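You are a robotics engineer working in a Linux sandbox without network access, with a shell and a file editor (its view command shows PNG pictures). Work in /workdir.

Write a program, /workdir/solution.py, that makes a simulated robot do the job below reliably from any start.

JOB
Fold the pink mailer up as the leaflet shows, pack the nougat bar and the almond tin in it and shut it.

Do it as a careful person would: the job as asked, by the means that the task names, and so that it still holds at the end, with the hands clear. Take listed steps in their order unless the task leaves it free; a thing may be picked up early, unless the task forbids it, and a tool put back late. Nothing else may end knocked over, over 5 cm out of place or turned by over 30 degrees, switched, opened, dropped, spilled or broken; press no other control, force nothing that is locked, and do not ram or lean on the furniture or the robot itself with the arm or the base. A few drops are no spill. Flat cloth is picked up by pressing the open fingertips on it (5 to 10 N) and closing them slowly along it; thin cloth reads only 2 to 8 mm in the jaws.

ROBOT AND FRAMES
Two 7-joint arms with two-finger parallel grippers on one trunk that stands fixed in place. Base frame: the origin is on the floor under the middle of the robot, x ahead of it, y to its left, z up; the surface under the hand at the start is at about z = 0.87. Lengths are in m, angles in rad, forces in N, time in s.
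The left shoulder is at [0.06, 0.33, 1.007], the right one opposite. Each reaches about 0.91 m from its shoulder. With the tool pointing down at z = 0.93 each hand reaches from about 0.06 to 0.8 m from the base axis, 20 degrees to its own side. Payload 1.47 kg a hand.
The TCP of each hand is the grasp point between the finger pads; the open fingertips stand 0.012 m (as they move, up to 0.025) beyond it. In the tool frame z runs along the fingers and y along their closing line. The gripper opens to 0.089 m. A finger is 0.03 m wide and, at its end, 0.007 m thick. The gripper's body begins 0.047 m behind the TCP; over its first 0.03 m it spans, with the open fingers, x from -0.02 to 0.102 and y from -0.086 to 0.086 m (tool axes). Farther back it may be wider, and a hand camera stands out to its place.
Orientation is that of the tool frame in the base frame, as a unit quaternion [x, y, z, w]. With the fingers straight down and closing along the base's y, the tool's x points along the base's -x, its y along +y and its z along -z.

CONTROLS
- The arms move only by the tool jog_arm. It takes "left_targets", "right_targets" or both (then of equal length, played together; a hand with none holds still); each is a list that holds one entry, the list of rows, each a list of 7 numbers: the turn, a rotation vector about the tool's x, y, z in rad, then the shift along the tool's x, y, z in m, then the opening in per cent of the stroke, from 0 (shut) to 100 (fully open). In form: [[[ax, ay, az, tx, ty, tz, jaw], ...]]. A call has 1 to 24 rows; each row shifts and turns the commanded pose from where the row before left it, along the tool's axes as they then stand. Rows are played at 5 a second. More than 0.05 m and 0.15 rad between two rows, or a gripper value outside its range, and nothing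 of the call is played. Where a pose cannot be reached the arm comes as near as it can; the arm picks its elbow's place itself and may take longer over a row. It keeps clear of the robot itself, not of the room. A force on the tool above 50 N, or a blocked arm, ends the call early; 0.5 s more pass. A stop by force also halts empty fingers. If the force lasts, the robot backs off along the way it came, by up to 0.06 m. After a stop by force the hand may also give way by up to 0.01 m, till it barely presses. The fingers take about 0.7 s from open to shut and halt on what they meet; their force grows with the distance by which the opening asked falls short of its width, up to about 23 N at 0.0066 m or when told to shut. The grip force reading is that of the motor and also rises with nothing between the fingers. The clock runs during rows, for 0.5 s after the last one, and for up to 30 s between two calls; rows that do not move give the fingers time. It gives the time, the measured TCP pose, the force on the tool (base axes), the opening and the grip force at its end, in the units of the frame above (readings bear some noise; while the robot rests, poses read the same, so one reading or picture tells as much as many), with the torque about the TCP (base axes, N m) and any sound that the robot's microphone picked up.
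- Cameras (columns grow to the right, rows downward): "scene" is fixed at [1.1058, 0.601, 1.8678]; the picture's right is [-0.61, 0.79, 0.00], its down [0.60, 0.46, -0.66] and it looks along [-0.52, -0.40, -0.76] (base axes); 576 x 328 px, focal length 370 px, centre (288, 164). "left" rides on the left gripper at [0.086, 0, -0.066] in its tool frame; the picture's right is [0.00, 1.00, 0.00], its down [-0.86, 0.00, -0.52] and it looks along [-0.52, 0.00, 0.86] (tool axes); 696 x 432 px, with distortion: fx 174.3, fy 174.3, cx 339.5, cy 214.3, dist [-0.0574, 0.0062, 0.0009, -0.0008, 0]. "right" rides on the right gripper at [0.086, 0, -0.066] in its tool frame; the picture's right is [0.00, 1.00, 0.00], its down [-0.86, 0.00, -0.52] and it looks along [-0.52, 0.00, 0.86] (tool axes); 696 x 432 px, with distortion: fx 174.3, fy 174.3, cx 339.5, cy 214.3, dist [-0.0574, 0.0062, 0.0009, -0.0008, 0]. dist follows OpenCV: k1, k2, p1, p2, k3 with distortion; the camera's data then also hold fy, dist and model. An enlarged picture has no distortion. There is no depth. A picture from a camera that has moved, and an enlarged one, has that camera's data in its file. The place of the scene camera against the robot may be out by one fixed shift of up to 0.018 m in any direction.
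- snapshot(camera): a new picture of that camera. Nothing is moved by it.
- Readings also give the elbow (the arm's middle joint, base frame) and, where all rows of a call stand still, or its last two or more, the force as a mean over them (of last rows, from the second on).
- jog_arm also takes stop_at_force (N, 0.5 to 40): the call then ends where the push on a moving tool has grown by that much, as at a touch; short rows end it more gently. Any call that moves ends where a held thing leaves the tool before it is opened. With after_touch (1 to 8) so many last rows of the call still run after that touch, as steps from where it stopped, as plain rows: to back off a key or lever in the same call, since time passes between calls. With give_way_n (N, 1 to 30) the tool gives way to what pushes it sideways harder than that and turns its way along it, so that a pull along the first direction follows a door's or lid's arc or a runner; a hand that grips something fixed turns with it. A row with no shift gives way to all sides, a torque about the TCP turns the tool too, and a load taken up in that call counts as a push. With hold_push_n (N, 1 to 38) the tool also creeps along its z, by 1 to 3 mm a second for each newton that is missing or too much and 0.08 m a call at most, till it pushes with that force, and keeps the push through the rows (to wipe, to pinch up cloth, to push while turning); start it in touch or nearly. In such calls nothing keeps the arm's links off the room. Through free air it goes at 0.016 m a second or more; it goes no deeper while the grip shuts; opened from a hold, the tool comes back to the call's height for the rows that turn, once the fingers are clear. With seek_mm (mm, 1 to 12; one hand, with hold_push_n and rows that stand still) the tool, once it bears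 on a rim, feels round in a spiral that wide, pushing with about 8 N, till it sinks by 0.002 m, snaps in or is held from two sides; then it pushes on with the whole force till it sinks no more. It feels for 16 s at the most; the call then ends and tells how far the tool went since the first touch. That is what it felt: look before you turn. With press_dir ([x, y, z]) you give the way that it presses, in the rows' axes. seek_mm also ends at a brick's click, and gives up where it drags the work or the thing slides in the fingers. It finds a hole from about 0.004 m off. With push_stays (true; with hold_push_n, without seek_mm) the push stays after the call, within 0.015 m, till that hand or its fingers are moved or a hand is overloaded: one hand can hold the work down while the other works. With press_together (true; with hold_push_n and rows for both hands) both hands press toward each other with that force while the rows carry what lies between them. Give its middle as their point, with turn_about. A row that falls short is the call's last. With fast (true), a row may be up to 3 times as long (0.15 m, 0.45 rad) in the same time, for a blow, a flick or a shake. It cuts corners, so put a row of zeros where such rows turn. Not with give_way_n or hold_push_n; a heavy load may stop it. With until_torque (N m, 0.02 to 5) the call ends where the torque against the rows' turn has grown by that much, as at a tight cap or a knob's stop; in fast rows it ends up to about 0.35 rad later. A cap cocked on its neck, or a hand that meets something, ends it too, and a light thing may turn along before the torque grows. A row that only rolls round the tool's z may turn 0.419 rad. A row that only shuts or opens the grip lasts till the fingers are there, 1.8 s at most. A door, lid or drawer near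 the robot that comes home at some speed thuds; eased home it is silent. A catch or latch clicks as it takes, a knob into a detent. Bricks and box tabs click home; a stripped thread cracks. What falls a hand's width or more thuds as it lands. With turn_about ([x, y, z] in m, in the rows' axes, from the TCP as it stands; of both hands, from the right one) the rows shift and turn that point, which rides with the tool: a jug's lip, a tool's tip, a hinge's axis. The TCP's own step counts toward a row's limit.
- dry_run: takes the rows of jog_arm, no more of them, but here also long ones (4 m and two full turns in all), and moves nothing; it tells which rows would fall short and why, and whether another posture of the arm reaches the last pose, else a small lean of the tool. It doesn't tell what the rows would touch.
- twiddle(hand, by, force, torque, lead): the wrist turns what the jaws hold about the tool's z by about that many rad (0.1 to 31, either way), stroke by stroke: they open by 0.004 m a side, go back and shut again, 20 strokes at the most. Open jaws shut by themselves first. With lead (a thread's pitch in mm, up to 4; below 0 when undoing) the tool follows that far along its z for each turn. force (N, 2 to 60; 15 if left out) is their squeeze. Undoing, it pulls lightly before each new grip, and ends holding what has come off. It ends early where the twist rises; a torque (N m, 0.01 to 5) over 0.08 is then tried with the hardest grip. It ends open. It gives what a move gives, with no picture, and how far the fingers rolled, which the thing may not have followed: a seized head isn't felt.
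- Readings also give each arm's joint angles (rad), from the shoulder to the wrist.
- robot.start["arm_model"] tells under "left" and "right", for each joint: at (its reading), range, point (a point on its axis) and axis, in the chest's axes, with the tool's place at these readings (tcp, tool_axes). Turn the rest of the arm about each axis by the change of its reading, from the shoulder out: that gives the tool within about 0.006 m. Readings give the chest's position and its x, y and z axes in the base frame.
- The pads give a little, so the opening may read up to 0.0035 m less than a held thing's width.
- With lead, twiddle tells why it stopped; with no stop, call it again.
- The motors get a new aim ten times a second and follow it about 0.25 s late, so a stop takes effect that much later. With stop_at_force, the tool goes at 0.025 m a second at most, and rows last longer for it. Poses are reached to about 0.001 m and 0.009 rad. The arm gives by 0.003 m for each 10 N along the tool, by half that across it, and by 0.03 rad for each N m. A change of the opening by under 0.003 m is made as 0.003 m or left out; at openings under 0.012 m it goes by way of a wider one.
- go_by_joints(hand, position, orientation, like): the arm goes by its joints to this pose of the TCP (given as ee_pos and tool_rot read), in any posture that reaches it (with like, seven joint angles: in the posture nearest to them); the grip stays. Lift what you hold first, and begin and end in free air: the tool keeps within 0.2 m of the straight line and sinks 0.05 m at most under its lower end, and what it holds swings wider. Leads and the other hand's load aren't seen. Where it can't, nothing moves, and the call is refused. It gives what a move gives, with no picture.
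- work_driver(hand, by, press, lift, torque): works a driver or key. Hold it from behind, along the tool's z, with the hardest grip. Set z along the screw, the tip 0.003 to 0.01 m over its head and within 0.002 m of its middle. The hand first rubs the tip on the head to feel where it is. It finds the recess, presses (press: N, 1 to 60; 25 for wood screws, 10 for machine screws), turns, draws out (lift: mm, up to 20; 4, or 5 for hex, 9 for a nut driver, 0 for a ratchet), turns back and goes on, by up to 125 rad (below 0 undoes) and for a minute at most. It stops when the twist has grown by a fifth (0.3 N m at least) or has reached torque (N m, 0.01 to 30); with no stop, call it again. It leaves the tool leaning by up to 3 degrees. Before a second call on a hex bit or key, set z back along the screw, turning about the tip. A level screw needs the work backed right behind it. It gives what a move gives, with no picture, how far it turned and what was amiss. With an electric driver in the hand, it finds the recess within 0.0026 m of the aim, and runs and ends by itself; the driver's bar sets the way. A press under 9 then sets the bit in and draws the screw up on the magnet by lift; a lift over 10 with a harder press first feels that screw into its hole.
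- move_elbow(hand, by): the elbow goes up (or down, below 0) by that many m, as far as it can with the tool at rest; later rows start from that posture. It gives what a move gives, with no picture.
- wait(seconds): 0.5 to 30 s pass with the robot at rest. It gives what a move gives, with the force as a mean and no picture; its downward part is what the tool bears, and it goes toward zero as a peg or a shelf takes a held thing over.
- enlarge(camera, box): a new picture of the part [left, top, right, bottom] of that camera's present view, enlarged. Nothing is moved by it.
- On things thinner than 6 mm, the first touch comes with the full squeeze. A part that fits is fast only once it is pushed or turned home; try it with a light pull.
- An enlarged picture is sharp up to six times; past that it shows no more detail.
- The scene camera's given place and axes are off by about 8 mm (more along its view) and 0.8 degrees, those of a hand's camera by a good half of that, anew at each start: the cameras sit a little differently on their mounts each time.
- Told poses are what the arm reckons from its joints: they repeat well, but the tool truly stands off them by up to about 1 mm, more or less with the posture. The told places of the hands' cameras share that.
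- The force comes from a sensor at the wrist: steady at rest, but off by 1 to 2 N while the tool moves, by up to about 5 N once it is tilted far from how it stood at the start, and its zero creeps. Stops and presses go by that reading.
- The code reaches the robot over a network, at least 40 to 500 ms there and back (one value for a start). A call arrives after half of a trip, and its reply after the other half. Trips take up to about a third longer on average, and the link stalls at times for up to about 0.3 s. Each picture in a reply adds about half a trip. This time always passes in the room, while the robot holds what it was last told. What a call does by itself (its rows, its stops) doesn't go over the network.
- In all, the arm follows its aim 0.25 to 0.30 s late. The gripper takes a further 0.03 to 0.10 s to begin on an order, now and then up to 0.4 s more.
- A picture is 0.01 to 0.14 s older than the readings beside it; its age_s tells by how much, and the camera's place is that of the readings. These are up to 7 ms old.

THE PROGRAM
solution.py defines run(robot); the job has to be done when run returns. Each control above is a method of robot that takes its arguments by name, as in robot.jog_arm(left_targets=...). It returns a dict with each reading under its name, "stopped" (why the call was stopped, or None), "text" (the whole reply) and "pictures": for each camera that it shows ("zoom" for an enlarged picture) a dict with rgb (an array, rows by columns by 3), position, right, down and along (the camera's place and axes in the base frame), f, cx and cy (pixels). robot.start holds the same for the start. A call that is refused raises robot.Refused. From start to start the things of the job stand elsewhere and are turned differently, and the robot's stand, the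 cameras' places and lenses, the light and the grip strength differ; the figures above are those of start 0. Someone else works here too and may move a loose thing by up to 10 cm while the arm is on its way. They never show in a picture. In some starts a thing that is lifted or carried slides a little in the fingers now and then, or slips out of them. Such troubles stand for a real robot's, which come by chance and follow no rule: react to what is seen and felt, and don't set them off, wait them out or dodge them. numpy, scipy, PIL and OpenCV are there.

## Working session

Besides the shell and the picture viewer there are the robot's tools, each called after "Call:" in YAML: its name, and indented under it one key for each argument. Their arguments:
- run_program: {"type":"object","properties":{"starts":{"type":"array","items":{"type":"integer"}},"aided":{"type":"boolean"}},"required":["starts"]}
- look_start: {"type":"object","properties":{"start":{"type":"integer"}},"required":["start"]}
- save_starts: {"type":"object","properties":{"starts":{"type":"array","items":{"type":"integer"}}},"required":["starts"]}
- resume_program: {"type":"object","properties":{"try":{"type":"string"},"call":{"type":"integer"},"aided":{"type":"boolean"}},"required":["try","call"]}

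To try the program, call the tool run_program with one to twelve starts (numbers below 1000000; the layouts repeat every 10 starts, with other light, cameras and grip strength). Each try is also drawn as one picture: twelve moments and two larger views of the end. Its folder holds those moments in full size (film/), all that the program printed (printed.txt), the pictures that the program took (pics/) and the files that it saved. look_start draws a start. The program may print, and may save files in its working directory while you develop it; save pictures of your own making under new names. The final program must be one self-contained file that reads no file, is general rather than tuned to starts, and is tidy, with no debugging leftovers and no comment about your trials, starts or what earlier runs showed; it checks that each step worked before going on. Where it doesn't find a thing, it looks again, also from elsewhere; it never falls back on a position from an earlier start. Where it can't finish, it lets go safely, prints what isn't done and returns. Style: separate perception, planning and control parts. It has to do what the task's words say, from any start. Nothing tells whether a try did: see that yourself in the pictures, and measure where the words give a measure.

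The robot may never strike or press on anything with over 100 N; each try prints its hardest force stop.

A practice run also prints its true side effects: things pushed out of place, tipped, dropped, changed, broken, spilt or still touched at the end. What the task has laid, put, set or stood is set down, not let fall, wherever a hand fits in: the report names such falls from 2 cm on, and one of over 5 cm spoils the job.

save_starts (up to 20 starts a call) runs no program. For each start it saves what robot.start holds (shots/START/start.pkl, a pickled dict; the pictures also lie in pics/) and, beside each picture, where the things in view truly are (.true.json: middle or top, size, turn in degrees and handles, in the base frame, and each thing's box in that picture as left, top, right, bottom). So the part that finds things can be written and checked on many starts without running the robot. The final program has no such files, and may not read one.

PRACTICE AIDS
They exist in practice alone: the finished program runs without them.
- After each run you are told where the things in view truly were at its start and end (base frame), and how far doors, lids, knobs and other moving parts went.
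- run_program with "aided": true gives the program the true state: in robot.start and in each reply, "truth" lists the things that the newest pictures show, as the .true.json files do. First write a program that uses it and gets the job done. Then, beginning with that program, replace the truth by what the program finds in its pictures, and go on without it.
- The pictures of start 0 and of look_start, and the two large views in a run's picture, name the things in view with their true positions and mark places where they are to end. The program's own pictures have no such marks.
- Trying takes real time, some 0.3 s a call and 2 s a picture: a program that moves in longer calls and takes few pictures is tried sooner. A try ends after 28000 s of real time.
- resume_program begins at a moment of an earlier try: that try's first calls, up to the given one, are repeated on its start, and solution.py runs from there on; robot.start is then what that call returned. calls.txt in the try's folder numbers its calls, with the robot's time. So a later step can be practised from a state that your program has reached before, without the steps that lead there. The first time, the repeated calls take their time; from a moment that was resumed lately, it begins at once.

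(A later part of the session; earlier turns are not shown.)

```bash
cd /workdir/dev; cat geom.py plan.py
```

```text
import re
from collections import namedtuple
from contextlib import suppress

import cv2
import numpy as np
from scipy.spatial.transform import Rotation

MM = 0.001
UP = np.array([0.0, 0.0, 1.0])
TABLE_Z = 0.87


def unit(v):
    v = np.asarray(v, float)
    return v / np.linalg.norm(v)


def turn(axis, angle):
    """Rotation matrix for `angle` rad about the unit vector `axis`."""
    x, y, z = axis
    k = np.array([[0.0, -z, y], [z, 0.0, -x], [-y, x, 0.0]])
    return np.eye(3) + np.sin(angle) * k + (1.0 - np.cos(angle)) * k @ k


def rotvec(matrix):
    return Rotation.from_matrix(matrix).as_rotvec()


def from_rotvec(w):
    angle = np.linalg.norm(w)
    return np.eye(3) if angle < 1e-12 else turn(np.asarray(w) / angle, angle)


def wrap(angle):
    return (angle + np.pi) % (2.0 * np.pi) - np.pi


def heading(degrees):
    a = np.radians(degrees)
    return np.array([np.cos(a), np.sin(a), 0.0])


def tool_attitude(camera, lean=0.0, toward=0.0):
    """A tool that points down with its camera at heading `camera`, its top then leant
    by `lean` toward the heading `toward` (all in degrees)."""
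    x = heading(camera)
    upright = np.column_stack([x, np.cross(-UP, x), -UP])
    return turn(heading(toward + 90.0), np.radians(lean)) @ upright


class Pose:
    """A frame lying on the table: origin and yaw."""

    def __init__(self, x, y, z, yaw):
        self.origin = np.array([x, y, z], float)
        self.yaw = float(wrap(yaw))
        self.axes = turn(UP, self.yaw)

    def point(self, millimetres):
        return self.origin + np.asarray(millimetres, float) @ self.axes.T * MM

    def local(self, point):
        return (np.asarray(point) - self.origin) @ self.axes / MM

    def is_near(self, other, millimetres, degrees):
        return np.linalg.norm(self.local(other.origin)) < millimetres and abs(wrap(other.yaw - self.yaw)) < np.radians(degrees)


# ----------------------------------------------------------------------------------------
# The mailer. Millimetres in the blank's own frame: the origin is under the middle of the
# floor panel, y points toward the lid and x along the long walls.
# ----------------------------------------------------------------------------------------

CARD = 2.7
HALF_X, HALF_Y, WALL = 88.4, 56.5, 62.7
EAR_X, EAR_TIP = 85.0, 137.5
TOP_X, INNER_X, SIDE_TIP = 151.2, 158.3, 219.0
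LID_Y, TUCK_Y, TUCK_TIP = 119.2, 228.9, 287.0
WING_X, WING_TIP = 77.2, 131.0
SIDES = {'right': 1, 'left': -1}


class Panel:
    """A flat piece that hangs on `parent` by a crease through `pivot`; `out` points from
    the crease into the piece while the blank is flat."""

    def __init__(self, parent, pivot, out, outline):
        self.parent = parent
        self.pivot = np.array([*pivot, CARD / 2.0])
        self.out = np.array([*out, 0.0])
        self.axis = np.cross(self.out, UP)
        self.outline = np.array(outline, float)


def cut_blank():
    def both(half):
        return half + [(-x, y) for x, y in reversed(half)]

    notch = [(11.0 * np.cos(a), -LID_Y + 11.0 * np.sin(a)) for a in np.linspace(0, np.pi / 2, 4)[:3]]
    corner = [(52.5 + 20.0 * np.cos(a), 267.0 + 20.0 * np.sin(a)) for a in np.linspace(0, np.pi / 2, 5)]
    panels = {
        'floor': Panel(None, (0, 0), (0, 1), both([(HALF_X, -HALF_Y), (HALF_X, HALF_Y)])),
        'front': Panel('floor', (0, -HALF_Y), (0, -1), both([(EAR_X, -HALF_Y), (EAR_X, -LID_Y)] + notch)),
        'back': Panel('floor', (0, HALF_Y), (0, 1), both([(EAR_X, HALF_Y), (EAR_X, LID_Y)])),
        'lid': Panel('back', (0, LID_Y), (0, 1), both([(WING_X, LID_Y), (WING_X, TUCK_Y)])),
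        'tuck': Panel('lid', (0, TUCK_Y), (0, 1), both([(72.5, TUCK_Y)] + corner)),
    }
    ear = [(EAR_X, 59.5), (134.0, 59.5), (EAR_TIP, 63.0), (EAR_TIP, 101.0), (112.0, 116.0), (EAR_X, 117.5)]
    wing = [(WING_X, 121.5), (90.0, 124.5), (105.0, 133.0), (119.0, 149.0), (WING_TIP, 168.0),
            (WING_TIP, 203.0), (WING_X, 222.0)]
    inner = [(INNER_X, 54.5), (SIDE_TIP, 51.7), (SIDE_TIP, 41.0), (222.0, 40.0), (222.0, 20.0), (SIDE_TIP, 19.0)]
    inner += [(x, -y) for x, y in reversed(inner)]
    for side, s in SIDES.items():
        def strip(x0, y0, x1, y1):
            return [(s * x0, -y0), (s * x1, -y1), (s * x1, y1), (s * x0, y0)]

        panels[side + ' outer'] = Panel('floor', (s * HALF_X, 0), (s, 0), strip(HALF_X, 58.3, TOP_X, 58.3))
        panels[side + ' top'] = Panel(side + ' outer', (s * TOP_X, 0), (s, 0), strip(TOP_X, 54.5, INNER_X, 54.5))
        panels[side + ' inner'] = Panel(side + ' top', (s * INNER_X, 0), (s, 0), [(s * x, y) for x, y in inner])
        panels[side + ' wing'] = Panel('lid', (s * WING_X, 0), (s, 0), [(s * x, y) for x, y in wing])
        for wall, e in (('front', -1), ('back', 1)):
            panels[f'{side} {wall} ear'] = Panel(wall, (s * EAR_X, 0), (s, 0), [(s * x, e * y) for x, y in ear])
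    return panels


PANELS = cut_blank()


def fold(angles):
    """For each panel the (rotation, shift) that takes it from the flat blank to its place
    at these crease angles (degrees; creases not named are flat)."""
    placed = {'floor': (np.eye(3), np.zeros(3))}
    for name, panel in PANELS.items():
        if panel.parent:
            rot, shift = placed[panel.parent]
            own = turn(panel.axis, np.radians(angles.get(name, 0.0)))
            placed[name] = (rot @ own, rot @ (panel.pivot - own @ panel.pivot) + shift)
    return placed


Item = namedtuple('Item', 'name length width height hand')
BAR = Item('nougat bar', 115.0, 36.0, 19.0, 'right')
TIN = Item('almond tin', 55.0, 55.0, 20.0, 'left')


# ----------------------------------------------------------------------------------------
# The robot's shape
# ----------------------------------------------------------------------------------------

HANDS = ('left', 'right')
STROKE = 88.9
SHOULDER = {'left': np.array([0.06, 0.33, 1.007]), 'right': np.array([0.06, -0.33, 1.007])}


def bearing_of(hand, point):
    """The heading (rad) from a hand's shoulder to a point."""
    x, y, _ = point - SHOULDER[hand]
    return np.arctan2(y, x)


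def tip_length(opening):
    """How far the fingertips stand beyond the TCP at this opening (both in mm)."""
    return np.sqrt(55.0 ** 2 - (opening / 2.0 - 9.0) ** 2) - 29.8


class ArmModel:
    """Kinematics of one arm, from the robot's own description of its joints."""

    def __init__(self, start, hand):
        model = start['arm_model'][hand]
        chest, axes = np.array(start['chest position']), np.array(start['chest axes']).T
        self.zero = np.array(model['at'])
        self.limits = np.array(model['range'])
        self.points = np.array(model['point']) @ axes.T + chest
        self.axes = np.array([unit(a) for a in np.array(model['axis']) @ axes.T])
        self.tcp = axes @ np.array(model['tcp']) + chest
        self.attitude = Rotation.from_matrix(axes @ np.array(model['tool_axes']).T).as_matrix()

    def forward(self, joints):
        """TCP, tool attitude, and a point and the direction of each joint's axis."""
        rot, shift, points, axes = np.eye(3), np.zeros(3), [], []
        for point, axis, angle in zip(self.points, self.axes, joints - self.zero):
            points.append(rot @ point + shift)
            axes.append(rot @ axis)
            own = turn(axis, angle)
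            rot, shift = rot @ own, rot @ (point - own @ point) + shift
        return rot @ self.tcp + shift, rot @ self.attitude, np.array(points), np.array(axes)

    def inverse(self, position, attitude, joints, easy=None):
        """Joints near `joints` for this pose, drawn toward `easy`; None if out of reach."""
        joints = np.array(joints, float)
        for step in range(60):
            tcp, rot, points, axes = self.forward(joints)
            error = np.r_[position - tcp, 0.3 * rotvec(attitude @ rot.T)]
            settling = easy is None or step >= 20
            if settling and np.linalg.norm(error) < 3e-4:
                return joints
            jacobian = np.vstack([np.cross(axes, tcp - points).T, 0.3 * axes.T])
            solver = jacobian.T @ np.linalg.inv(jacobian @ jacobian.T + 1e-4 * np.eye(6))
            change = solver @ error
            if not settling:
                change += (np.eye(7) - solver @ jacobian) @ (0.3 * (easy - joints))
            change *= min(1.0, 0.4 / max(np.abs(change).max(), 1e-9))
            joints = np.clip(joints + change, self.limits[:, 0] + 0.05, self.limits[:, 1] - 0.05)
        return None

    def posture(self, position, attitude):
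        """The plain elbow-up posture for a pose, or None."""
        offset = position - self.points[0]
        bearing = np.arctan2(offset[1], offset[0])
        sense = np.sign(self.axes[0][2])
        roll = sense * wrap(bearing - twist_of(attitude))
        easy = np.array([sense * bearing, 0.2, 0.0, 1.5, 0.0, 1.4, np.clip(roll, -2.8, 2.8)])
        return self.inverse(position, attitude, easy, easy)


def swing_of(attitude):
    """The rotation vector that leans a tool pointing down into this attitude."""
    axis = np.cross(-UP, attitude[:, 2])
    size = np.linalg.norm(axis)
    return axis if size < 1e-9 else axis / size * np.arctan2(size, -attitude[2, 2])


def twist_of(attitude):
    """The heading (rad) of the tool's camera once the lean is taken out."""
    x = from_rotvec(swing_of(attitude)).T @ attitude[:, 0]
    return np.arctan2(x[1], x[0])


# ----------------------------------------------------------------------------------------
# Planning: where the fingers go. A waypoint is (TCP, attitude, opening); those planned
# here are in the blank's frame and in millimetres.
# ----------------------------------------------------------------------------------------

ALONG, LIDWARD = np.array([1.0, 0.0, 0.0]), np.array([0.0, 1.0, 0.0])
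WALLS = {'front': -1.0, 'back': 1.0}
CREASE_S = 6.0
TIP_CORNERS = np.array([(x * width, y * thick, -back) for x in (-1, 1) for y in (-1, 1)
                        for width, thick, back in ((16.0, 6.5, 0.0), (8.0, 13.5, 8.0))])


def stance(point, attitude, opening, finger=None):
    """The waypoint that has the middle between the fingertips at `point`; with `finger`, a
    direction, the tip of the pad on that side instead."""
    offset = np.array([0.0, 0.0, tip_length(opening)])
    if finger is not None:
        offset[1] = np.sign(attitude[:, 1] @ finger) * opening / 2.0
    return np.asarray(point, float) - attitude @ offset, attitude, opening


def against(point, normal, attitude):
    """The shut fingertips just touching a surface, their middle over `point`."""
    return stance(point - (TIP_CORNERS @ attitude.T @ normal).min() * normal, attitude, 0.0)


def touching(point, normal, attitude):
    """The shut fingertips just touching a surface, their foremost corner at `point`."""
    corners = TIP_CORNERS @ attitude.T
    depth = corners @ normal
    foremost = np.average(corners, 0, np.exp((depth.min() - depth) / 1.5))
    return stance(point - foremost + (foremost @ normal - depth.min()) * normal, attitude, 0.0)


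def moved(waypoint, offset):
    return waypoint[0] + offset, *waypoint[1:]


def on_panel(name, angles, flat_point):
    """Where a point of the flat blank lies once its panel is folded."""
    rot, shift = fold(angles)[name]
    return rot @ np.asarray(flat_point, float) + shift


def behind(name, angles, flat_point, attitude, gap=0.0):
    """The shut fingertips `gap` off a point of a panel's outer face."""
    normal = -fold(angles)[name][0][:, 2]
    return against(on_panel(name, angles, [*flat_point, -gap]), normal, attitude)


def pushed_to(name, angles, tcp, attitude):
    """The angle to which shut fingertips at this pose have pushed a panel from behind."""
    panel = PANELS[name]
    rot, shift = fold(angles)[panel.parent]
    corners = (stance(np.zeros(3), attitude, 0.0)[0] * -1.0 + tcp + TIP_CORNERS @ attitude.T - shift) @ rot - panel.pivot
    out, up = corners @ panel.out, corners[:, 2]
    return np.degrees(np.max(np.arctan2(up, out) + np.arcsin(CARD / 2.0 / np.hypot(out, up))))


def steps(first, last, size):
    """Values from `first` (left out) to `last`, no more than `size` apart."""
    return np.linspace(first, last, int(np.ceil(abs(last - first) / size)) + 1)[1:]


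def between(first, last, turn_by, part):
    return Pose(*(first.origin + (last.origin - first.origin) * part), first.yaw + turn_by * part)


# --- sliding the flat blank under a fingertip of each hand

BLANK_MIDDLE, DRAG_RADIUS = 45.0 * LIDWARD, 125.0
DRAG_LINES = ((np.zeros(3), 0.0), (BLANK_MIDDLE, 90.0))
SHIFT_FOLLOWS, TURN_FOLLOWS = 0.85, 0.62
MAX_SHIFT, MAX_TURN, MAX_SKEW = 0.17, 95.0, 55.0


def reaching(hand, places):
    """A tool attitude (base frame) that reaches all these places on the table."""
    offsets = np.array(places) - SHOULDER[hand]
    bearing = np.degrees(np.arctan2(offsets[:, 1].mean(), offsets[:, 0].mean()))
    lean = np.clip((np.linalg.norm(offsets[:, :2], axis=1).max() - 0.65) * 170.0, 0.0, 22.0)
    return tool_attitude(bearing, lean, bearing + 180.0)


def plan_stroke(blank, goal):
    """Each hand's track (base frame) for one stroke toward `goal`. The blank is first brought to the goal's
    place, where it has room, and turned there. It follows the fingers only in part, so they stand on two
    opposite arms of its cross, where they meet no slit as they creep; and they stay nearly abreast."""
    far = np.linalg.norm(goal.point(BLANK_MIDDLE) - blank.point(BLANK_MIDDLE)) > 0.06
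    wanted = 0.0 if far else np.clip(np.degrees(wrap(goal.yaw - blank.yaw)) / TURN_FOLLOWS, -MAX_TURN, MAX_TURN)
    for turn_by in wanted * np.linspace(1.0, 0.0, 11):
        lead = np.degrees(blank.yaw) + turn_by * TURN_FOLLOWS / 2.0
        skew, pivot = min((((lead + line) % 180.0 - 90.0, pivot) for pivot, line in DRAG_LINES), key=lambda entry: abs(entry[0]))
        if abs(skew) + abs(turn_by) / 2.0 <= MAX_SKEW:
            break
    turned = Pose(*blank.origin, blank.yaw + np.radians(turn_by * TURN_FOLLOWS))
    middle = blank.point(pivot + CARD * UP)
    shift = (goal.point(BLANK_MIDDLE + CARD * UP) - turned.axes @ (BLANK_MIDDLE - pivot) * MM - middle) / SHIFT_FOLLOWS
    shift *= min(1.0, MAX_SHIFT / max(np.linalg.norm(shift), MM))
    middle = middle - shift * (1.0 - SHIFT_FOLLOWS) / 2.0
    parts = np.linspace(0.0, 1.0, 2 + int(abs(turn_by) / 5.0))
    return {hand: [middle + shift * part + DRAG_RADIUS * MM * heading(side + skew + turn_by * (part - 0.5)) for part in parts]
            for hand, side in (('left', 90.0), ('right', -90.0))}


def drag_stance(place, attitude, height):
    """The waypoint (base frame) with the shut fingertips `height` over a place."""
    tcp, _, opening = against(place / MM + height * UP, UP, attitude)
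    return tcp * MM, attitude, opening


def viewpoint(hand, target, roll):
    """The waypoint (base frame) from which a hand's camera, rolled by so much, looks down on `target`."""
    bearing = np.degrees(bearing_of(hand, target))
    attitude = tool_attitude(bearing + roll, 18.0, bearing + 180.0)
    return target - attitude @ [0.03, 0.0, 0.33], attitude, None


# --- the long walls: each is pried off the table by the free edge of its last panel

WORK_X = -32.0
FREE_EDGE = {'front': ('front', -LID_Y), 'back': ('tuck', TUCK_TIP)}


def floor_stance(wall):
    """Holding the floor down, out of the way of this wall."""
    away = -90.0 * WALLS[wall]
    return against(np.array([WORK_X, -15.0 * WALLS[wall], CARD]), UP, tool_attitude(away, 20.0, away))


def lid_stance():
    """Holding the flat lid down while the tuck flap is pried up."""
    return against(np.array([WORK_X, 160.0, CARD]), UP, tool_attitude(-120.0, 25.0, -65.0))


def from_wall(wall, lean):
    return tool_attitude(180.0, lean, 90.0 * WALLS[wall])


def pry_stance(wall, angle, gap=0.0):
    """The face of one pad on the free edge, whose panel is raised by `angle`."""
    name, edge = FREE_EDGE[wall]
    point = on_panel(name, {name: angle}, [WORK_X, edge + gap * WALLS[wall], 0.0])
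    return stance(point, from_wall(wall, 5.0), 50.0, WALLS[wall] * LIDWARD)


def scoop_stance(wall, angle, overlap):
    """One pad as a ramp under the free edge, `overlap` in from it."""
    point = on_panel(wall, {wall: angle}, [WORK_X, FREE_EDGE[wall][1] - overlap * WALLS[wall], 0.0])
    point[2] = max(point[2], 6.0)
    return stance(point, from_wall(wall, 38.0), 44.0, WALLS[wall] * LIDWARD)


def wall_stance(wall, angle, radius, lean=48.0, gap=0.0):
    """The shut fingertips behind a long wall, `radius` from its crease."""
    return behind(wall, {wall: angle}, (WORK_X, WALLS[wall] * (HALF_Y + radius)), from_wall(wall, lean), gap)


# --- the front wall as a handle

HANDLE_X = 52.0


def handle_stance(side, opening):
    """Astride the upright front wall, at the end that leaves this side of the box free."""
    return stance([-SIDES[side] * HANDLE_X, -HALF_Y, 32.0], tool_attitude(90.0 + 90.0 * SIDES[side]), opening)


def carried(held, position, attitude):
    """Where the box is when the hand that holds it at `held` has come to this pose (base frame)."""
    yaw = twist_of(attitude) - twist_of(held[1])
    return Pose(*(position - turn(UP, yaw) @ held[0] * MM)[:2], TABLE_Z, yaw)


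def tilted(waypoint, side, angle):
    """A waypoint that rides with the blank as this side is raised about the far side's edge."""
    pivot, rot = -SIDES[side] * SIDE_TIP * ALONG, turn(-SIDES[side] * LIDWARD, np.radians(angle))
    return pivot + rot @ (waypoint[0] - pivot), rot @ waypoint[1], waypoint[2]


# --- ears and side walls


def from_side(side, lean, azimuth=0.0, twist=0.0):
    """A tool that comes from this side of the box, its camera to the front; `azimuth` swings its
    top toward the lid, and `twist` its camera toward the box."""
    toward = azimuth if side == 'right' else 180.0 - azimuth
    return tool_attitude(-90.0 - twist * SIDES[side], lean, toward)


def ear_stance(side, wall, walls, angle, gap=0.0):
    """The shut fingertips behind an ear. The back ear is first reached under the lid's wing."""
    name = f'{side} {wall} ear'
    part = np.interp(angle, (25.0, 105.0), (0.0, 1.0))
    first, last = ((24.0, 12.0, 0.0),) * 2 if wall == 'front' else ((50.0, 5.0, 50.0), (24.0, -12.0, 5.0))
    point = SIDES[side] * (EAR_X + 39.0), WALLS[wall] * (HALF_Y + 30.0)
    return behind(name, {**walls, name: angle}, point, from_side(side, *np.average([first, last], 0, [1.0 - part, part])), gap)


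def chain_stance(side, angle):
    """The shut fingertips under the whole side piece, which is raised by `angle`."""
    name = side + ' outer'
    attitude = from_side(side, np.interp(angle, (30.0, 90.0), (45.0, 33.0)), 0.0, np.interp(angle, (30.0, 90.0), (45.0, 5.0)))
    return behind(name, {name: angle}, (SIDES[side] * (HALF_X + np.interp(angle, (20.0, 60.0), (118.0, 112.0))), -15.0), attitude)


def roll_stance(side, x, z, lean, opening):
    """Astride the side wall, with the tip of the inner pad at (x, z)."""
    return stance([SIDES[side] * x, 0.0, z], from_side(side, lean), opening, -SIDES[side] * ALONG)


ROLL_X, RIM = 84.85, 65.5
ROLL_OVER = ((98.0, 114.0, 32.0, 20.0), (82.0, 116.0, 29.0, 38.0), (65.0, 111.0, 26.0, 54.0), (50.0, 100.0, 22.0, 64.0),
             (39.0, 85.0, 18.0, 64.0), (34.0, 68.0, 15.0, 61.0))
ROLL_AGAIN = ((105.0, 84.0, 38.0, 66.0), (80.0, 78.0, 36.0, 66.0), (58.0, 78.0, 28.0, 66.0), (34.0, 68.0, 15.0, 61.0))
ROLL_IN = ((37.0, 51.0, 12.0, 56.0), (46.5, 37.5, 8.0, 45.0), (58.5, 30.0, 3.0, 32.0), (68.0, 28.5, -2.0, 22.5))


def nudge_stance(side, lean_of_lid):
    """Behind a lid wing, as if the lid stood on an upright back wall and leant back by so much."""
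    return behind(side + ' wing', {'back': 90.0, 'lid': -lean_of_lid}, (SIDES[side] * 116.0, 185.0), from_side(side, 50.0, 5.0, 50.0))


def astride_roll(side, height, opening, lean=0.0):
    return stance([SIDES[side] * ROLL_X, 0.0, height], from_side(side, lean), opening)


def roll_top_stance(side):
    return stance([SIDES[side] * (ROLL_X - 1.0), 0.0, RIM], from_side(side, 0.0), 0.0)


# --- the lid's wings

TRAY = {'front': 90.0, 'back': 89.0,
        **{f'{side} {part}': 90.0 for side in SIDES for part in ('outer', 'top', 'inner', 'front ear', 'back ear')}}
LID_GIVE = {0.0: 6.0, 35.0: 18.0, 100.0: 16.0, 135.0: 5.0, 156.0: -5.0}
WING_TOOL = {30.0: (58.0, 38.0, 40.0), 80.0: (48.0, 15.0, 40.0), 125.0: (33.0, -10.0, 5.0)}


def wing_stance(side, lid, angle, gap=0.0):
    """A corner of the shut fingertips behind a wing, low down where it has little lever on the lid.
    The lid, at rest at the angle `lid`, still gives way to the push."""
    name = side + ' wing'
    attitude = from_side(side, *[np.interp(angle, list(WING_TOOL), column) for column in zip(*WING_TOOL.values())])
    angles = {**TRAY, 'lid': lid + (0.0 if gap else np.interp(angle, list(LID_GIVE), list(LID_GIVE.values()))), name: angle}
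    point = on_panel(name, angles, [SIDES[side] * (WING_X + 28.0), LID_Y + 24.0, -gap])
    return touching(point, -fold(angles)[name][0][:, 2], attitude)


# --- packing: the bar goes along the front wall, the tin behind it

GRIP_HEIGHT = 5.0
BAR_Y = -29.0
SET_PLACE = {BAR: (-3.0, 180.0), TIN: (22.0, -90.0)}
WAY_IN = {BAR: (-200.0, -40.0, 0.0), TIN: (160.0, -90.0, 0.0)}


def grip_frame(item, spot):
    """The frame in which a hand takes an item: across the bar, its camera away from the robot."""
    bearing = bearing_of(item.hand, spot.origin)
    return Pose(*spot.origin, bearing + wrap(2.0 * (spot.yaw - bearing)) / 2.0 if item is BAR else 0.0)


def grip_stance(opening, height=0.0):
    """Astride an item, in the frame of the spot where it lies."""
    return stance([0.0, 0.0, GRIP_HEIGHT + height], tool_attitude(0.0), opening)


def holding_stance(item, height):
    return *grip_stance(item.width, height)[:2], None


def drawing_stance(inner_y, height=0.0):
    """One pad just outside the front wall, the other inside the box at `inner_y`."""
    outer_y = -HALF_Y - 4.0
    return stance([0.0, (inner_y + outer_y) / 2.0, CARD + 8.0 + height], tool_attitude(180.0), inner_y - outer_y)


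# --- the tuck flap and the lid

LID_X = -28.0
LID_LENGTH = TUCK_Y - LID_Y
PIN_LEAN = 14.0


def pin_stance():
    """Both open fingertips on the outer edge of the right side wall, clear of the lid."""
    attitude = tool_attitude(0.0, PIN_LEAN, 0.0)
    return stance(np.array([HALF_X + CARD / 2.0, 0.0, RIM]) + 11.5 * attitude[:, 0], attitude, 60.0)


def from_front(lean):
    return tool_attitude(180.0, lean, -90.0)


def tuck_stance(lid, tuck, opening, depth=28.0):
    """Astride the tuck flap, with the fingertips `depth` in from its free edge."""
    point = on_panel('tuck', {**TRAY, 'lid': lid, 'tuck': tuck}, [LID_X, TUCK_TIP - depth, CARD / 2.0])
    return stance(point, from_front(TRAY['back'] - 90.0 + lid + tuck), opening)


def lid_point(lid, inset):
    return on_panel('lid', {**TRAY, 'lid': lid}, [LID_X, TUCK_Y - inset, 0.0])


def closing_stance(lid, inset, lean, opening):
    """The back finger on the lid, `inset` from the tuck flap's crease."""
    return stance(lid_point(lid, inset), from_front(lean), opening, LIDWARD)


def tucking_stance(lid, tuck):
    """The back finger on the lid and the front one holding the tuck flap bent in."""
    chord = lid_point(lid, 36.0) - on_panel('tuck', {**TRAY, 'lid': lid, 'tuck': tuck}, [LID_X, TUCK_Y + 35.0, 0.0])
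    return closing_stance(lid, 36.0, np.degrees(np.arctan2(chord[2], chord[1])), np.linalg.norm(chord))


def swinging_stance(lid):
    """The shut fingertips behind the lid, near the tuck flap's crease."""
    return behind('lid', {**TRAY, 'lid': lid}, (LID_X, TUCK_Y - 22.0), from_front(np.interp(lid, (-30.0, 20.0), (-22.0, -42.0))))


def straddling_stance(lid):
    """The back finger on the lid and the front one well over the tuck flap."""
    return closing_stance(lid, np.interp(lid, (0.0, 45.0), (28.0, 36.0)), np.interp(lid, (10.0, 45.0), (-46.0, -18.0)), 86.0)


TUCKING = ((45.0, 66.0), (46.0, 78.0), (47.0, 90.0), (49.0, 103.0), (52.0, 116.0))
ENTERING = ((56.0, 117.0), (60.0, 116.0), (63.0, 115.0), (66.0, 112.0))


def front_viewpoint():
    """From here the camera sees whether the tuck flap is outside the front wall."""
    return np.array([-20.0, -105.0, 175.0]), tool_attitude(-90.0), None
```

```bash
cd /workdir/dev; sed -n 308,425p job.py
```

```text
        self.handle = side
        self.check_handle()

    def check_handle(self):
        if not 1.2 < self.hands.opening('left') < 5.0:
            raise Trouble('the front wall is not between the fingers')

    def held(self, opening=0.0):
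        """The left hand's waypoint on the handle as it truly lies in the fingers."""
        tcp, attitude = self.local(*self.hands.aim['left'])
        return np.array([*tcp[:2], handle_stance(self.handle, opening)[0][2]]), attitude, opening

    def drop_handle(self):
        astride = self.held(24.0)
        self.move('left', [astride], dwell=2)
        self.move('left', [moved(astride, 100.0 * UP)], speed=0.12, roughly=True)
        self.handle = None
        self.withdraw('left')

    def carry(self, goal):
        held, bearing = self.held(), bearing_of('left', goal.origin)
        camera = twist_of(self.box.axes @ held[1])
        turn_by = wrap(camera + goal.yaw - self.box.yaw - bearing) - wrap(camera - bearing)
        path = [self.placed([moved(held, 3.0 * UP)], between(self.box, goal, turn_by, part))[0] for part in np.linspace(0.0, 1.0, 13)]
        try:
            self.hands.move('left', path + self.placed([held], goal), speed=0.12, dwell=1, carrying=True)
        finally:
            self.box = carried(held, *self.hands.aim['left'])
        self.check_handle()

    def present(self, side):
        """Brings this side of the box round to the right hand, and holds the box by its other end."""
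        station = SIDE_STATION[side]
        for _ in range(TRIES):
            if self.handle is None:
                self.take_handle(side)
            if not self.box.is_near(station, 10.0, 4.0):
                self.carry(station)
            if self.handle == side:
                self.look()
                grip = self.held()[0] - handle_stance(side, 0.0)[0]
                if np.linalg.norm(grip) < 10.0 and self.box.is_near(station, 15.0, 6.0):
                    return
            self.drop_handle()
            self.look()
        raise Trouble('the box does not stay in the fingers')

    # --- ears, side walls and wings

    def fold_ear(self, side, wall):
        walls = {'front': 90.0, 'back': 84.0}
        start = ear_stance(side, wall, walls, 0.0, 48.0 if wall == 'back' else 28.0)
        outside = moved(start, 40.0 * SIDES[side] * ALONG)
        self.hover('right', [moved(outside, 70.0 * UP), outside])
        self.move('right', [start], speed=0.15)
        self.move('right', [ear_stance(side, wall, walls, angle) for angle in steps(-10.0, 162.0, 10.0)], speed=0.06, dwell=2)
        self.hands.rest(CREASE_S)
        self.move('right', [ear_stance(side, wall, walls, angle) for angle in steps(162.0, 75.0, 10.0)], speed=0.08)
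        self.step_away('right', 60.0 * SIDES[side] * ALONG + 60.0 * UP)

    def open_ears(self, side):
        return [wall for wall in ('back', 'front') if self.angle(f'{side} {wall} ear') < 76.0]

    def fold_ears(self, side):
        self.present(side)
        for wall in self.open_ears(side):
            self.fold_ear(side, wall)
        self.glance()

    def right_back_wall(self, side):
        """Folding its ears makes the back wall lean back; a push on the lid's wing rights it."""
        start = nudge_stance(side, 75.0)
        outside = moved(start, 60.0 * SIDES[side] * ALONG)
        self.move('right', [moved(outside, -90.0 * LIDWARD + 20.0 * UP), outside, start], speed=0.12)
        self.move('right', [nudge_stance(side, lean) for lean in steps(75.0, 14.0, 10.0)], speed=0.08, dwell=6)
        self.move('right', [nudge_stance(side, lean) for lean in steps(14.0, 50.0, 10.0)], speed=0.06)
        self.step_away('right', 70.0 * SIDES[side] * ALONG)
        self.angles['back'] = TRAY['back']

    def raise_side(self, side, held):
        """The left hand tilts the box for the right one to get under the side piece and lay it over the ears."""
        self.move('left', [tilted(held, side, 7.5)], speed=0.06, carrying=True)
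        under = chain_stance(side, 16.0)
        outside = moved(under, 45.0 * SIDES[side] * ALONG)
        self.hover('right', [moved(outside, 90.0 * UP), outside])
        self.move('right', [under], speed=0.06)
        self.check_handle()
        self.move('left', [moved(held, -3.0 * UP)], speed=0.05, dwell=2)
        self.move('right', [chain_stance(side, angle) for angle in steps(16.0, 90.0, 8.0)], speed=0.08)
        self.move('right', [roll_stance(side, *entry) for entry in ROLL_OVER], speed=0.04, dwell=4)

    def squeeze_roll(self, side):
        """The tabs scrape over the floor on the last stretch; rocking the jaws outward lifts them."""
        for height, leans in ((30.0, (-1.0, 3.0, 7.0)), (25.0, (-1.0, 3.0, 7.0, 11.0)), (33.0, (-1.0, 5.0, 11.0)), (25.0, (-1.0,))):
            self.move('right', [astride_roll(side, height, 22.0, -4.0)], speed=0.03)
            for lean in leans:
                self.move('right', [astride_roll(side, height + 1.0, 0.0, lean)], speed=0.02, spin=0.08, dwell=2)
                if self.hands.opening('right') < 7.0:
                    raise Trouble(f'the {side} side wall is not between the fingers')
                if self.hands.opening('right') < 11.0:
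                    self.move('right', [astride_roll(side, height + 1.0, 0.0)], spin=0.15)
                    return
        raise Trouble(f'the {side} inner wall does not go in')

    def lock_roll(self, side):
        """The squeezing jaws draw the tabs down into their slots, and a push from above seats them."""
        clicks = self.hands.clicks
        for newtons, rows in ((30.0, 8), (38.0, 4), (38.0, 6)):
            if self.hands.clicks == clicks:
                self.hands.push('right', [STAY], -UP, newtons, dwell=rows)
        self.hands.move('right', [(None, None, 30.0)], dwell=4)
        self.hands.ease_off('right', 20.0 * UP)
        top = roll_top_stance(side)
        self.move('right', [astride_roll(side, 85.0, 30.0), moved(top, 20.0 * UP)], speed=0.1, dwell=3)
        self.move('right', [moved(top, 4.0 * UP)], speed=0.05)
        self.hands.push('right', [STAY], -UP, 28.0, dwell=14)
        self.hands.ease_off('right', 40.0 * UP)
        if self.hands.clicks > clicks:
```

```bash
cd /workdir/dev; cat see.py
```

```text
# ----------------------------------------------------------------------------------------
# Perception: pictures
# ----------------------------------------------------------------------------------------

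GRIPPER_BALLS = ((0.0, 0.0, -72.0, 52.0), (0.0, 0.0, -120.0, 62.0), (0.0, 0.0, -180.0, 60.0), (0.0, 0.0, -240.0, 60.0))
CAMERA_BALL = (72.0, 0.0, -72.0, 42.0)


def axes_of(picture):
    return Rotation.from_matrix(np.column_stack([picture[key] for key in ('right', 'down', 'along')])).as_matrix()


def distorted(lens, rays):
    """Pixels of rays that are given in a camera's axes."""
    x, y = (rays[..., k] / np.maximum(rays[..., 2], 1e-3) for k in (0, 1))
    if 'dist' in lens:
        k1, k2, p1, p2, k3 = lens['dist']
        r2 = np.minimum(x * x + y * y, 8.0)
        radial = 1.0 + r2 * (k1 + r2 * (k2 + r2 * k3))
        x, y = x * radial + 2.0 * p1 * x * y + p2 * (r2 + 2.0 * x * x), y * radial + p1 * (r2 + 2.0 * y * y) + 2.0 * p2 * x * y
    return np.stack([lens['f'] * x + lens['cx'], lens.get('fy', lens['f']) * y + lens['cy']], -1) - 0.5


def hand_balls(position, attitude, opening, whole):
    """Balls (x, y, z, radius) that cover a gripper; unless `whole`, what its own camera sees of it."""
    balls = [(0.0, side * (opening / 2.0 + out), along, radius) for side in (-1.0, 1.0)
             for out, along, radius in ((4.0, 10.0, 17.0), (8.0, -12.0, 21.0), (14.0, -38.0, 25.0))]
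    balls = np.array(balls + (list(GRIPPER_BALLS) + [CAMERA_BALL] if whole else [GRIPPER_BALLS[0]])) * MM
    return np.c_[position + balls[:, :3] @ attitude.T, balls[:, 3]]


def sample(image, pixels):
    flat = np.asarray(pixels, np.float32).reshape(-1, 2)
    rows = -(-len(flat) // 1024)
    padded = np.resize(flat, (rows, 1024, 2))
    values = cv2.remap(image, padded, None, cv2.INTER_LINEAR, borderMode=cv2.BORDER_REPLICATE)
    return values.reshape(rows * 1024, -1)[:len(flat)].reshape(np.shape(pixels)[:-1] + image.shape[2:])


class View:
    """A picture, the place of its camera, and the parts of the robot that may be in the way."""

    def __init__(self, picture, camera, tool, balls):
        self.picture, self.camera, self.tool, self.balls = picture, camera, tool, balls
        self.told = np.array(picture['position']), axes_of(picture)
        red, green, blue = cv2.split(cv2.GaussianBlur(np.asarray(picture['rgb'], np.float32), (0, 0), 0.9) + 12.0)
        self.chroma = red + blue - 2.0 * green
        self.magenta, self.blue, self.light = np.log(red * blue / green ** 2), np.log(blue / red), np.log(red + green)
        self.pink = np.clip((self.magenta - 0.08) / 0.12, 0.0, 1.0)
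        self.correct(np.zeros(6))

    def correct(self, error):
        """Allows for the camera's error on its mount: a shift (mm) and a turn (degrees) in tool axes."""
        self.position = self.told[0] + self.tool @ error[:3] * MM
        self.axes = from_rotvec(self.tool @ np.radians(error[3:])) @ self.told[1]

    def project(self, points):
        return distorted(self.picture, (points - self.position) @ self.axes)

    def votes(self):
        """1 where the picture is pink, -1 where it is not, and 0 on the robot and round the rim."""
        votes = 2.0 * self.pink - 1.0
        for *centre, radius in self.balls:
            way = np.array(centre) - self.position
            if way @ self.axes[:, 2] > radius:
                first = unit(np.cross(way, self.axes[:, 0]))
                ring = [centre + radius * turn(unit(way), angle) @ first for angle in np.arange(0.0, 6.2, 0.4)]
                cv2.fillConvexPoly(votes, self.project(np.array(ring)).clip(-5000, 5000).astype(np.int32), 0.0)
        votes[[0, -1]], votes[:, [0, -1]] = 0.0, 0.0
        return votes

    def shows(self, points):
        """Which points lie in the picture and are not behind the robot."""
        pixels = self.project(points)
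        inside = np.all((pixels > 3.0) & (pixels < np.array(self.pink.shape[::-1]) - 4.0), -1)
        rays, centres = points - self.position, self.balls[:, :3] - self.position
        part = np.clip(rays @ centres.T / np.sum(rays ** 2, -1)[..., None], 0.0, 1.0)
        misses = np.linalg.norm(part[..., None] * rays[..., None, :] - centres, axis=-1) > self.balls[:, 3]
        return inside & misses.all(-1) & (rays @ self.axes[:, 2] > 0.02)


# ----------------------------------------------------------------------------------------
# Perception: the mailer, by fitting the edges of its panels to the pictures
# ----------------------------------------------------------------------------------------

NAMES = list(PANELS)
LEEWAY = {'back': 3.0, 'lid': 8.0, 'tuck': 2.0}
Shape = namedtuple('Shape', 'box angles')


def panel_samples():
    """Points along the panels' outlines with their outward directions and, on a crease, the panel
    that turns about it; points on the panels' faces; and each panel as half planes."""
    edges, faces, planes = [], [], np.zeros((len(NAMES), 16, 3))
    for index, (name, panel) in enumerate(PANELS.items()):
        corners = panel.outline
        for first, last in zip(corners, np.roll(corners, -1, 0)):
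            length = np.linalg.norm(last - first)
            out = np.array([last[1] - first[1], first[0] - last[0]]) / length
            out *= np.sign(out @ (first - corners.mean(0)))
            for part in (np.arange(int(length / 9.0)) + 0.5) / max(int(length / 9.0), 1):
                point = first + (last - first) * part
                creases = [k for k, (other, piece) in enumerate(PANELS.items()) if piece.parent and name in (other, piece.parent)
                           and abs((point - piece.pivot[:2]) @ piece.out[:2]) < 0.1]
                edges.append((index, *point, *out, creases[0] if creases else -1))
        hull = cv2.convexHull(corners.astype(np.float32))[:, 0].astype(float)
        for k, (first, last) in enumerate(zip(hull, np.roll(hull, -1, 0))):
            out = unit([last[1] - first[1], first[0] - last[0]])
            out *= np.sign(out @ (first - hull.mean(0)))
            planes[index, k] = *out, -out @ first
        low, high = corners.min(0) + 5.0, corners.max(0) - 5.0
        grid = [np.linspace(a, b, 1 + int(abs(b - a) / 16.0)) for a, b in zip(low, high)]
        faces += [(index, x, y) for x in grid[0] for y in grid[1] if np.all(planes[index, :len(hull)] @ (x, y, 1.0) < -3.0)]
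    return np.array(edges), np.array(faces), planes


EDGES, FACES, HALF_PLANES = panel_samples()


def frames(shape):
    """Rotation and shift (mm) from each panel's flat place to the base frame."""
    rots, shifts = (np.array(column) for column in zip(*fold(shape.angles).values()))
    return shape.box.axes @ rots, shifts @ shape.box.axes.T + shape.box.origin / MM


def in_space(placing, panels, points):
    return (np.einsum('nij,nj->ni', placing[0][panels], points) + placing[1][panels]) * MM


def outline_points(shape):
    return in_space(frames(shape), EDGES[:, 0].astype(int), np.c_[EDGES[:, 1:3], np.zeros(len(EDGES))])


def in_sight(view, placing, samples):
    """Of these samples, those that the view shows: their rows, and their flat points on the face that is seen."""
    rots, shifts = placing
    panels = samples[:, 0].astype(int)
    eyes = np.einsum('pji,pj->pi', rots, view.position / MM - shifts) - CARD / 2.0 * UP
    flat = np.c_[samples[:, 1:3], CARD * (eyes[panels, 2] > 0.0)]
    points = in_space(placing, panels, flat)
    distances = np.linalg.norm(points - view.position, axis=1) / MM
    local = np.einsum('pji,npj->npi', rots, points[:, None] / MM - shifts) - CARD / 2.0 * UP
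    part = eyes[:, 2] / (eyes[:, 2] - local[..., 2] + 1e-9)
    hits = eyes[:, :2] + part[..., None] * (local[..., :2] - eyes[:, :2])
    within = (np.einsum('npi,pki->npk', hits, HALF_PLANES[..., :2]) + HALF_PLANES[..., 2]).max(-1) < 0.0
    hidden = within & (part > 0.0) & (part < 1.0 - 0.8 / distances[:, None]) & (panels[:, None] != np.arange(len(NAMES)))
    rows = np.flatnonzero(~hidden.any(1) & (np.abs(eyes[panels, 2]) > 0.1 * distances) & view.shows(points))
    return rows, flat[rows]


class Outline:
    """The edges of a shape that one view shows. A crease is an edge only from outside, and when it is bent."""

    def __init__(self, view, shape):
        placing = frames(shape)
        rows, flat = in_sight(view, placing, EDGES)
        creases = EDGES[rows, 5].astype(int)
        bends = np.array([shape.angles.get(name, 0.0) for name in NAMES])[creases]
        sharp = (creases < 0) | (np.where(flat[:, 2] > 0.0, -bends, bends) > 50.0)
        rows, self.flat = rows[sharp], flat[sharp]
        self.view, self.panels, self.out = view, EDGES[rows, 0].astype(int), np.c_[EDGES[rows, 3:5], np.zeros(len(rows))]
        self.pixels = self.project(placing)
        tangents = self.project(placing, np.cross(UP, self.out)) - self.pixels
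        self.lengths = np.linalg.norm(tangents, axis=1)
        self.tangents = tangents / self.lengths[:, None]
        normals = self.tangents[:, ::-1] * [1.0, -1.0]
        self.normals = normals * np.sign(np.sum(normals * (self.project(placing, self.out) - self.pixels), 1))[:, None]
        self.scales = view.picture['f'] * MM / np.linalg.norm(in_space(placing, self.panels, self.flat) - view.position, axis=1)

    def project(self, placing, offset=0.0):
        return self.view.project(in_space(placing, self.panels, self.flat + offset))

    def match(self, slack):
        """For each edge point, how far (mm) outward the picture has an edge, and how clear (0 to 1)
        that is; edges count the less, the further they lie beyond `slack` mm."""
        if not len(self.pixels):
            return np.zeros(0), np.zeros(0)
        reach = int(np.ceil(2.2 * slack * self.scales.max())) + 3
        across = np.arange(-reach, reach + 1.0)
        lines = self.pixels[:, None] + across[:, None] * self.normals[:, None]
        chroma = np.mean([sample(self.view.chroma, lines + along * self.tangents[:, None]) for along in (-2.0, 0.0, 2.0)], 0)
        drop = (chroma[:, :-2] - chroma[:, 2:]) / (np.maximum(chroma[:, :-2], chroma[:, 2:]).clip(0.0) + 20.0)
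        strength = np.maximum(drop, -0.5 * drop) * sample(self.view.pink, lines[:, :-2] - self.normals[:, None])
        before, peak, after = strength[:, :-2], strength[:, 1:-1], strength[:, 2:]
        offsets = (across[2:-2] + 0.5 * (after - before) / np.maximum(2.0 * peak - before - after, 1e-6)) / self.scales[:, None]
        clarity = np.where((peak >= before) & (peak > after), peak ** 2 / (peak ** 2 + 0.12 ** 2), 0.0)
        clarity = clarity * np.exp(-0.5 * np.minimum(offsets / slack, 9.0) ** 2)
        best = np.arange(len(clarity)), clarity.argmax(1)
        return offsets[best], clarity[best]


def agreement(views, shape, slack):
    """How well a shape fits: edges that are there count for it, missing edges and faces against it.
    Also gives the share of its edges that are there."""
    score, found, length = 0.0, 0.0, 1e-6
    for view in views:
        outline = Outline(view, shape)
        weights, (_, clarity) = outline.lengths / outline.scales, outline.match(slack)
        placing = frames(shape)
        rows, flat = in_sight(view, placing, FACES)
        faces = sample(view.pink, view.project(in_space(placing, FACES[rows, 0].astype(int), flat))) if len(rows) else np.zeros(0)
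        score += weights @ (clarity - 0.3) - 0.7 * np.sum(1.0 - faces)
        found, length = found + weights @ clarity, length + weights.sum()
    return score, found / length


def changed(shape, creases, change):
    """A shape shifted (mm), turned and with these creases bent further (degrees)."""
    box = Pose(*(shape.box.origin + [change[0] * MM, change[1] * MM, 0.0]), shape.box.yaw + np.radians(change[2]))
    return Shape(box, {**shape.angles, **{name: shape.angles.get(name, 0.0) + more for name, more in zip(creases, change[3:])}})


def edge_equations(view, shape, creases, slack):
    """An outline, the offsets of the picture's edges from it, their weights, and how the offsets go with the shape."""
    outline = Outline(view, shape)
    offsets, clarity = outline.match(slack)
    moves = [outline.project(frames(changed(shape, creases, 0.1 * step))) for step in np.eye(3 + len(creases))]
    return outline, offsets, clarity ** 2 * outline.lengths / outline.scales, edge_slopes(outline, moves)


def edge_slopes(outline, moves):
    return np.column_stack([np.sum((pixels - outline.pixels) * outline.normals, 1) / outline.scales / 0.1 for pixels in moves])


def refine(views, shape, leeway, slacks=(6.0, 4.0, 2.5, 1.5, 1.5)):
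    """Draws a shape onto the edges near it. `leeway` tells how far (degrees) each crease may be off."""
    creases = list(leeway)
    stiffness = np.diag(2.0 / np.array([10.0, 10.0, 4.0, *leeway.values()]) ** 2)
    total = np.zeros(len(stiffness))
    for slack in slacks:
        normal, pull = stiffness * slack, -stiffness @ total * slack
        for view in views:
            _, offsets, weights, slopes = edge_equations(view, shape, creases, slack)
            normal, pull = normal + slopes.T @ (weights[:, None] * slopes), pull + slopes.T @ (weights * offsets)
        change = np.linalg.solve(normal, pull)
        shape, total = changed(shape, creases, change), total + change
    return shape


def telltales(view, shape):
    """Points (mm, the box's frame) that should look pink, and points beside the outline that should not:
    there the view has neither a panel nor its mirror image in the table."""
    placing, outline = frames(shape), Outline(view, shape)
    covered = np.zeros(view.pink.shape, np.float32)
    for index, panel in enumerate(PANELS.values()):
        corners = in_space(placing, [index] * len(panel.outline), np.c_[panel.outline, np.zeros(len(panel.outline))])
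        for image in (corners, corners - 2.0 * (corners - TABLE_Z) * UP):
            cv2.fillPoly(covered, [view.project(image).clip(-5000, 5000).astype(np.int32)], 1.0)
    inside, outside = (in_space(placing, outline.panels, outline.flat + reach * outline.out) for reach in (-9.0, 9.0))
    free = sample(covered, view.project(outside)) < 0.5 if len(outside) else []
    return shape.box.local(inside[free][::2]), shape.box.local(outside[free][::2])


def search(views, shape, reach, turns):
    """The place that best covers the pink, up to `reach` mm from the shape's and at one of these turns (degrees)."""
    grid = np.arange(-reach, reach + 1.0, 10.0) * MM
    origins = shape.box.origin + np.stack(np.meshgrid(grid, grid, [0.0]), -1).reshape(-1, 3)
    scores = np.zeros((len(turns), len(origins)))
    for view in views:
        votes = view.votes()
        for sign, points in zip((1.0, -1.0), telltales(view, shape)):
            for row, angle in zip(scores, turns if len(points) else ()):
                offsets = points @ turn(UP, shape.box.yaw + np.radians(angle)).T * MM
                row += sign * sample(votes, view.project(origins[:, None] + offsets)).sum(1)
    row, column = np.unravel_index(scores.argmax(), scores.shape)
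    return Shape(Pose(*origins[column], shape.box.yaw + np.radians(turns[row])), shape.angles)


def coverage(views, shape):
    """The share of a shape's telltales that look as they should, less the share that do not."""
    votes = [sign * sample(view.votes(), view.project(shape.box.point(points)))
             for view in views for sign, points in zip((1.0, -1.0), telltales(view, shape)) if len(points)]
    return sum(part.sum() for part in votes) / (8.0 + sum(np.count_nonzero(part) for part in votes))


def sweep(views, shape, crease, low, high):
    """The shape with this crease at the angle that fits best; of like angles, the one expected."""
    expected = shape.angles.get(crease, 0.0)
    angles = np.append(np.arange(low, high + 1.0, 4.0), expected)
    shapes = [Shape(shape.box, {**shape.angles, crease: angle}) for angle in angles]
    scores = [agreement(views, trial, 3.0)[0] for trial in shapes] - 1.5 * np.tanh(np.abs(angles - expected) / 20.0)
    return shapes[int(np.argmax(scores))]


def fit_mailer(views, shape, outcomes, swept, locked):
    """The mailer as the views show it. It was last seen as `shape`, and may since have been moved or have
    come to one of the `outcomes`; the creases in `swept` may stand at any angle, those `locked` are known."""
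    def settled(trial):
        return refine(views, trial, {name: LEEWAY.get(name, 5.0) for name in trial.angles if name not in locked})

    def best(trials):
        scores = [agreement(views, trial, 2.5)[0] for trial in trials]
        return trials[int(np.argmax(np.array(scores) - 1.5 * np.arange(len(scores))))]

    def with_lid(trial):
        lid = trial.angles.get('lid')
        return trial if lid is None else sweep(views, trial, 'lid', lid - 28.0, lid + 28.0)

    guesses = [{**shape.angles, **outcome} for outcome in [*outcomes, {}]]
    first = Shape(shape.box, guesses[0])
    elsewhere = search(views, first, 120.0, np.arange(-40.0, 41.0, 8.0))
    places = [first] if elsewhere.box.is_near(first.box, 11.0, 5.0) else [first, elsewhere]
    box = best([settled(with_lid(place)) for place in places]).box
    beside = [Pose(*box.point([x, 0.0, 0.0]), box.yaw) for x in (0.0, -8.0, 8.0)]
    box = best([settled(with_lid(Shape(place, guesses[0]))) for place in beside]).box
    shape = best([settled(with_lid(Shape(box, angles))) for angles in guesses])
    for crease in swept:
        shape = sweep(views, shape, crease, -44.0, 116.0)
    return settled(shape)


def calibrate(views, shape):
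    """The place of the flat blank and the error of each hand's camera, from views of many sides."""
    stiffness = np.diag(1.0 / np.array([50.0, 50.0, 10.0] + 2 * ([3.0] * 3 + [0.3] * 3)) ** 2)
    total = np.zeros(15)
    for slack in (8.0, 6.0, 4.0, 2.5, 1.5, 1.2, 1.2):
        normal, pull = stiffness.copy(), -stiffness @ total
        for view in views:
            first = 3 + 6 * HANDS.index(view.camera)
            view.correct(total[first:first + 6])
            outline, offsets, weights, own = edge_equations(view, shape, [], slack)
            moves = []
            for step in np.eye(6):
                view.correct(total[first:first + 6] + 0.1 * step)
                moves.append(outline.project(frames(shape)))
            slopes = np.zeros((len(offsets), 15))
            slopes[:, :3], slopes[:, first:first + 6] = own, edge_slopes(outline, moves)
            normal, pull = normal + slopes.T @ (weights[:, None] * slopes), pull + slopes.T @ (weights * offsets)
        change = np.linalg.solve(normal, pull)
        shape, total = changed(shape, [], change), total + change
    return shape, dict(zip(HANDS, total[3:].reshape(2, 6)))


# ----------------------------------------------------------------------------------------
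# Perception: the bar and the tin, by the print on their tops
# ----------------------------------------------------------------------------------------


def square(half, step):
    line = np.arange(-int(half / step), int(half / step) + 1) * step
    return np.meshgrid(line, line)


def patch_mean(image, patch):
    return cv2.filter2D(image, -1, (patch / patch.sum()).astype(np.float32), borderType=cv2.BORDER_REPLICATE)


def bar_likeness(view, pixels, step):
    """A light label between two blue ends."""
    x, y = square(58.0, step)
    blue, light = np.clip((sample(view.blue, pixels) - np.median(view.blue)) / 0.6, 0.0, 1.0), sample(view.light, pixels)
    label, flanks = ((np.abs(x) < 43.0) & rows for rows in (np.abs(y) < 17.0, np.abs(np.abs(y) - 20.5) < 3.5))
    ends = [(np.abs(x - side * 49.5) < 6.5) & (np.abs(y) < 17.0) for side in (-1.0, 1.0)]
    contrast = sum(np.tanh(patch_mean(light, label) - patch_mean(light, other)) for other in (flanks, ends[0] | ends[1]))
    return (np.minimum(*(patch_mean(blue, end) for end in ends)) - patch_mean(blue, label)) * (0.7 + 0.3 * contrast)


def tin_likeness(view, pixels, step):
    """A red disc that stands out from what is round it on all sides."""
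    x, y = square(34.0, step)
    red, radius, bearing = np.clip(sample(view.magenta, pixels), -0.3, 1.5), np.hypot(x, y), np.arctan2(y, x)
    sectors = [np.cos(bearing - middle) > 0.7 for middle in np.arange(6) * np.pi / 3.0]
    rim = np.abs(radius - 25.0 - 1.5 * step) < 1.5 * step + 0.5
    steps_down = [patch_mean(red, (radius < 24.5) & (radius > 14.0) & sector) - patch_mean(red, rim & sector) for sector in sectors]
    return np.minimum(1.5 * np.min(steps_down, 0), np.mean(steps_down, 0))


LIKENESS = {BAR: bar_likeness, TIN: tin_likeness}


def spot_item(item, view, near, reach, step, turns):
    """What is most like an item, up to `reach` mm from `near` and at one of these turns from it, and how like."""
    x, y = square(reach + item.length / 2.0, step)
    best = None, -np.inf
    for angle in turns if item is BAR else [0.0]:
        frame = Pose(*near.origin, near.yaw + np.radians(angle))
        points = frame.point(np.stack([x, y, np.full_like(x, item.height)], -1))
        likeness = np.where(np.hypot(x, y) <= reach, LIKENESS[item](view, view.project(points), step), -np.inf)
        at = np.unravel_index(likeness.argmax(), likeness.shape)
        if likeness[at] > best[1]:
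            best = Pose(*frame.point([x[at], y[at], 0.0]), frame.yaw), likeness[at]
    return best


def best_sighting(item, views, near, reach):
    """Where the views show an item, up to `reach` mm from `near`, or None."""
    for view in views:
        rough, _ = spot_item(item, view, near, reach, 4.0, np.arange(0.0, 180.0, 8.0))
        spot, likeness = spot_item(item, view, rough, 10.0, 1.0, np.arange(-8.0, 8.1, 1.0))
        if likeness > 0.3:
            return spot
    return None


class Eyes:
    """Takes the pictures, and allows for how the hands' cameras sit on their mounts."""

    def __init__(self, robot, hands):
        self.robot, self.hands = robot, hands
        self.lenses = {hand: robot.start['pictures'][hand] for hand in HANDS}
        self.errors = {camera: np.zeros(6) for camera in (*HANDS, 'scene')}
        self.mounts = {}
        for hand, picture in self.lenses.items():
            position, attitude = hands.pose(hand)
            self.mounts[hand] = (np.array(picture['position']) - position) @ attitude, attitude.T @ axes_of(picture)

    def view(self, picture, camera):
        balls = np.vstack([hand_balls(*self.hands.pose(hand), self.hands.opening(hand), hand != camera) for hand in HANDS])
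        view = View(picture, camera, self.hands.pose(camera)[1] if camera in HANDS else np.eye(3), balls)
        view.correct(self.errors[camera])
        return view

    def snapshot(self, camera):
        return self.view(self.robot.snapshot(camera=camera)['pictures'][camera], camera)

    def photograph(self, hand, points):
        """An enlarged picture that holds these points."""
        position, attitude = self.hands.pose(hand)
        offset, axes = self.mounts[hand]
        pixels = distorted(self.lenses[hand], ((points - position) @ attitude - offset) @ axes)
        height, width = self.lenses[hand]['rgb'].shape[:2]
        left, top = np.clip(pixels.min(0) - 16.0, 0.0, [width - 60, height - 60])
        right, bottom = np.clip(pixels.max(0) + 16.0, [left + 59, top + 59], [width, height])
        return self.view(self.robot.enlarge(camera=hand, box=[int(left), int(top), int(right), int(bottom)])['pictures']['zoom'], hand)
```

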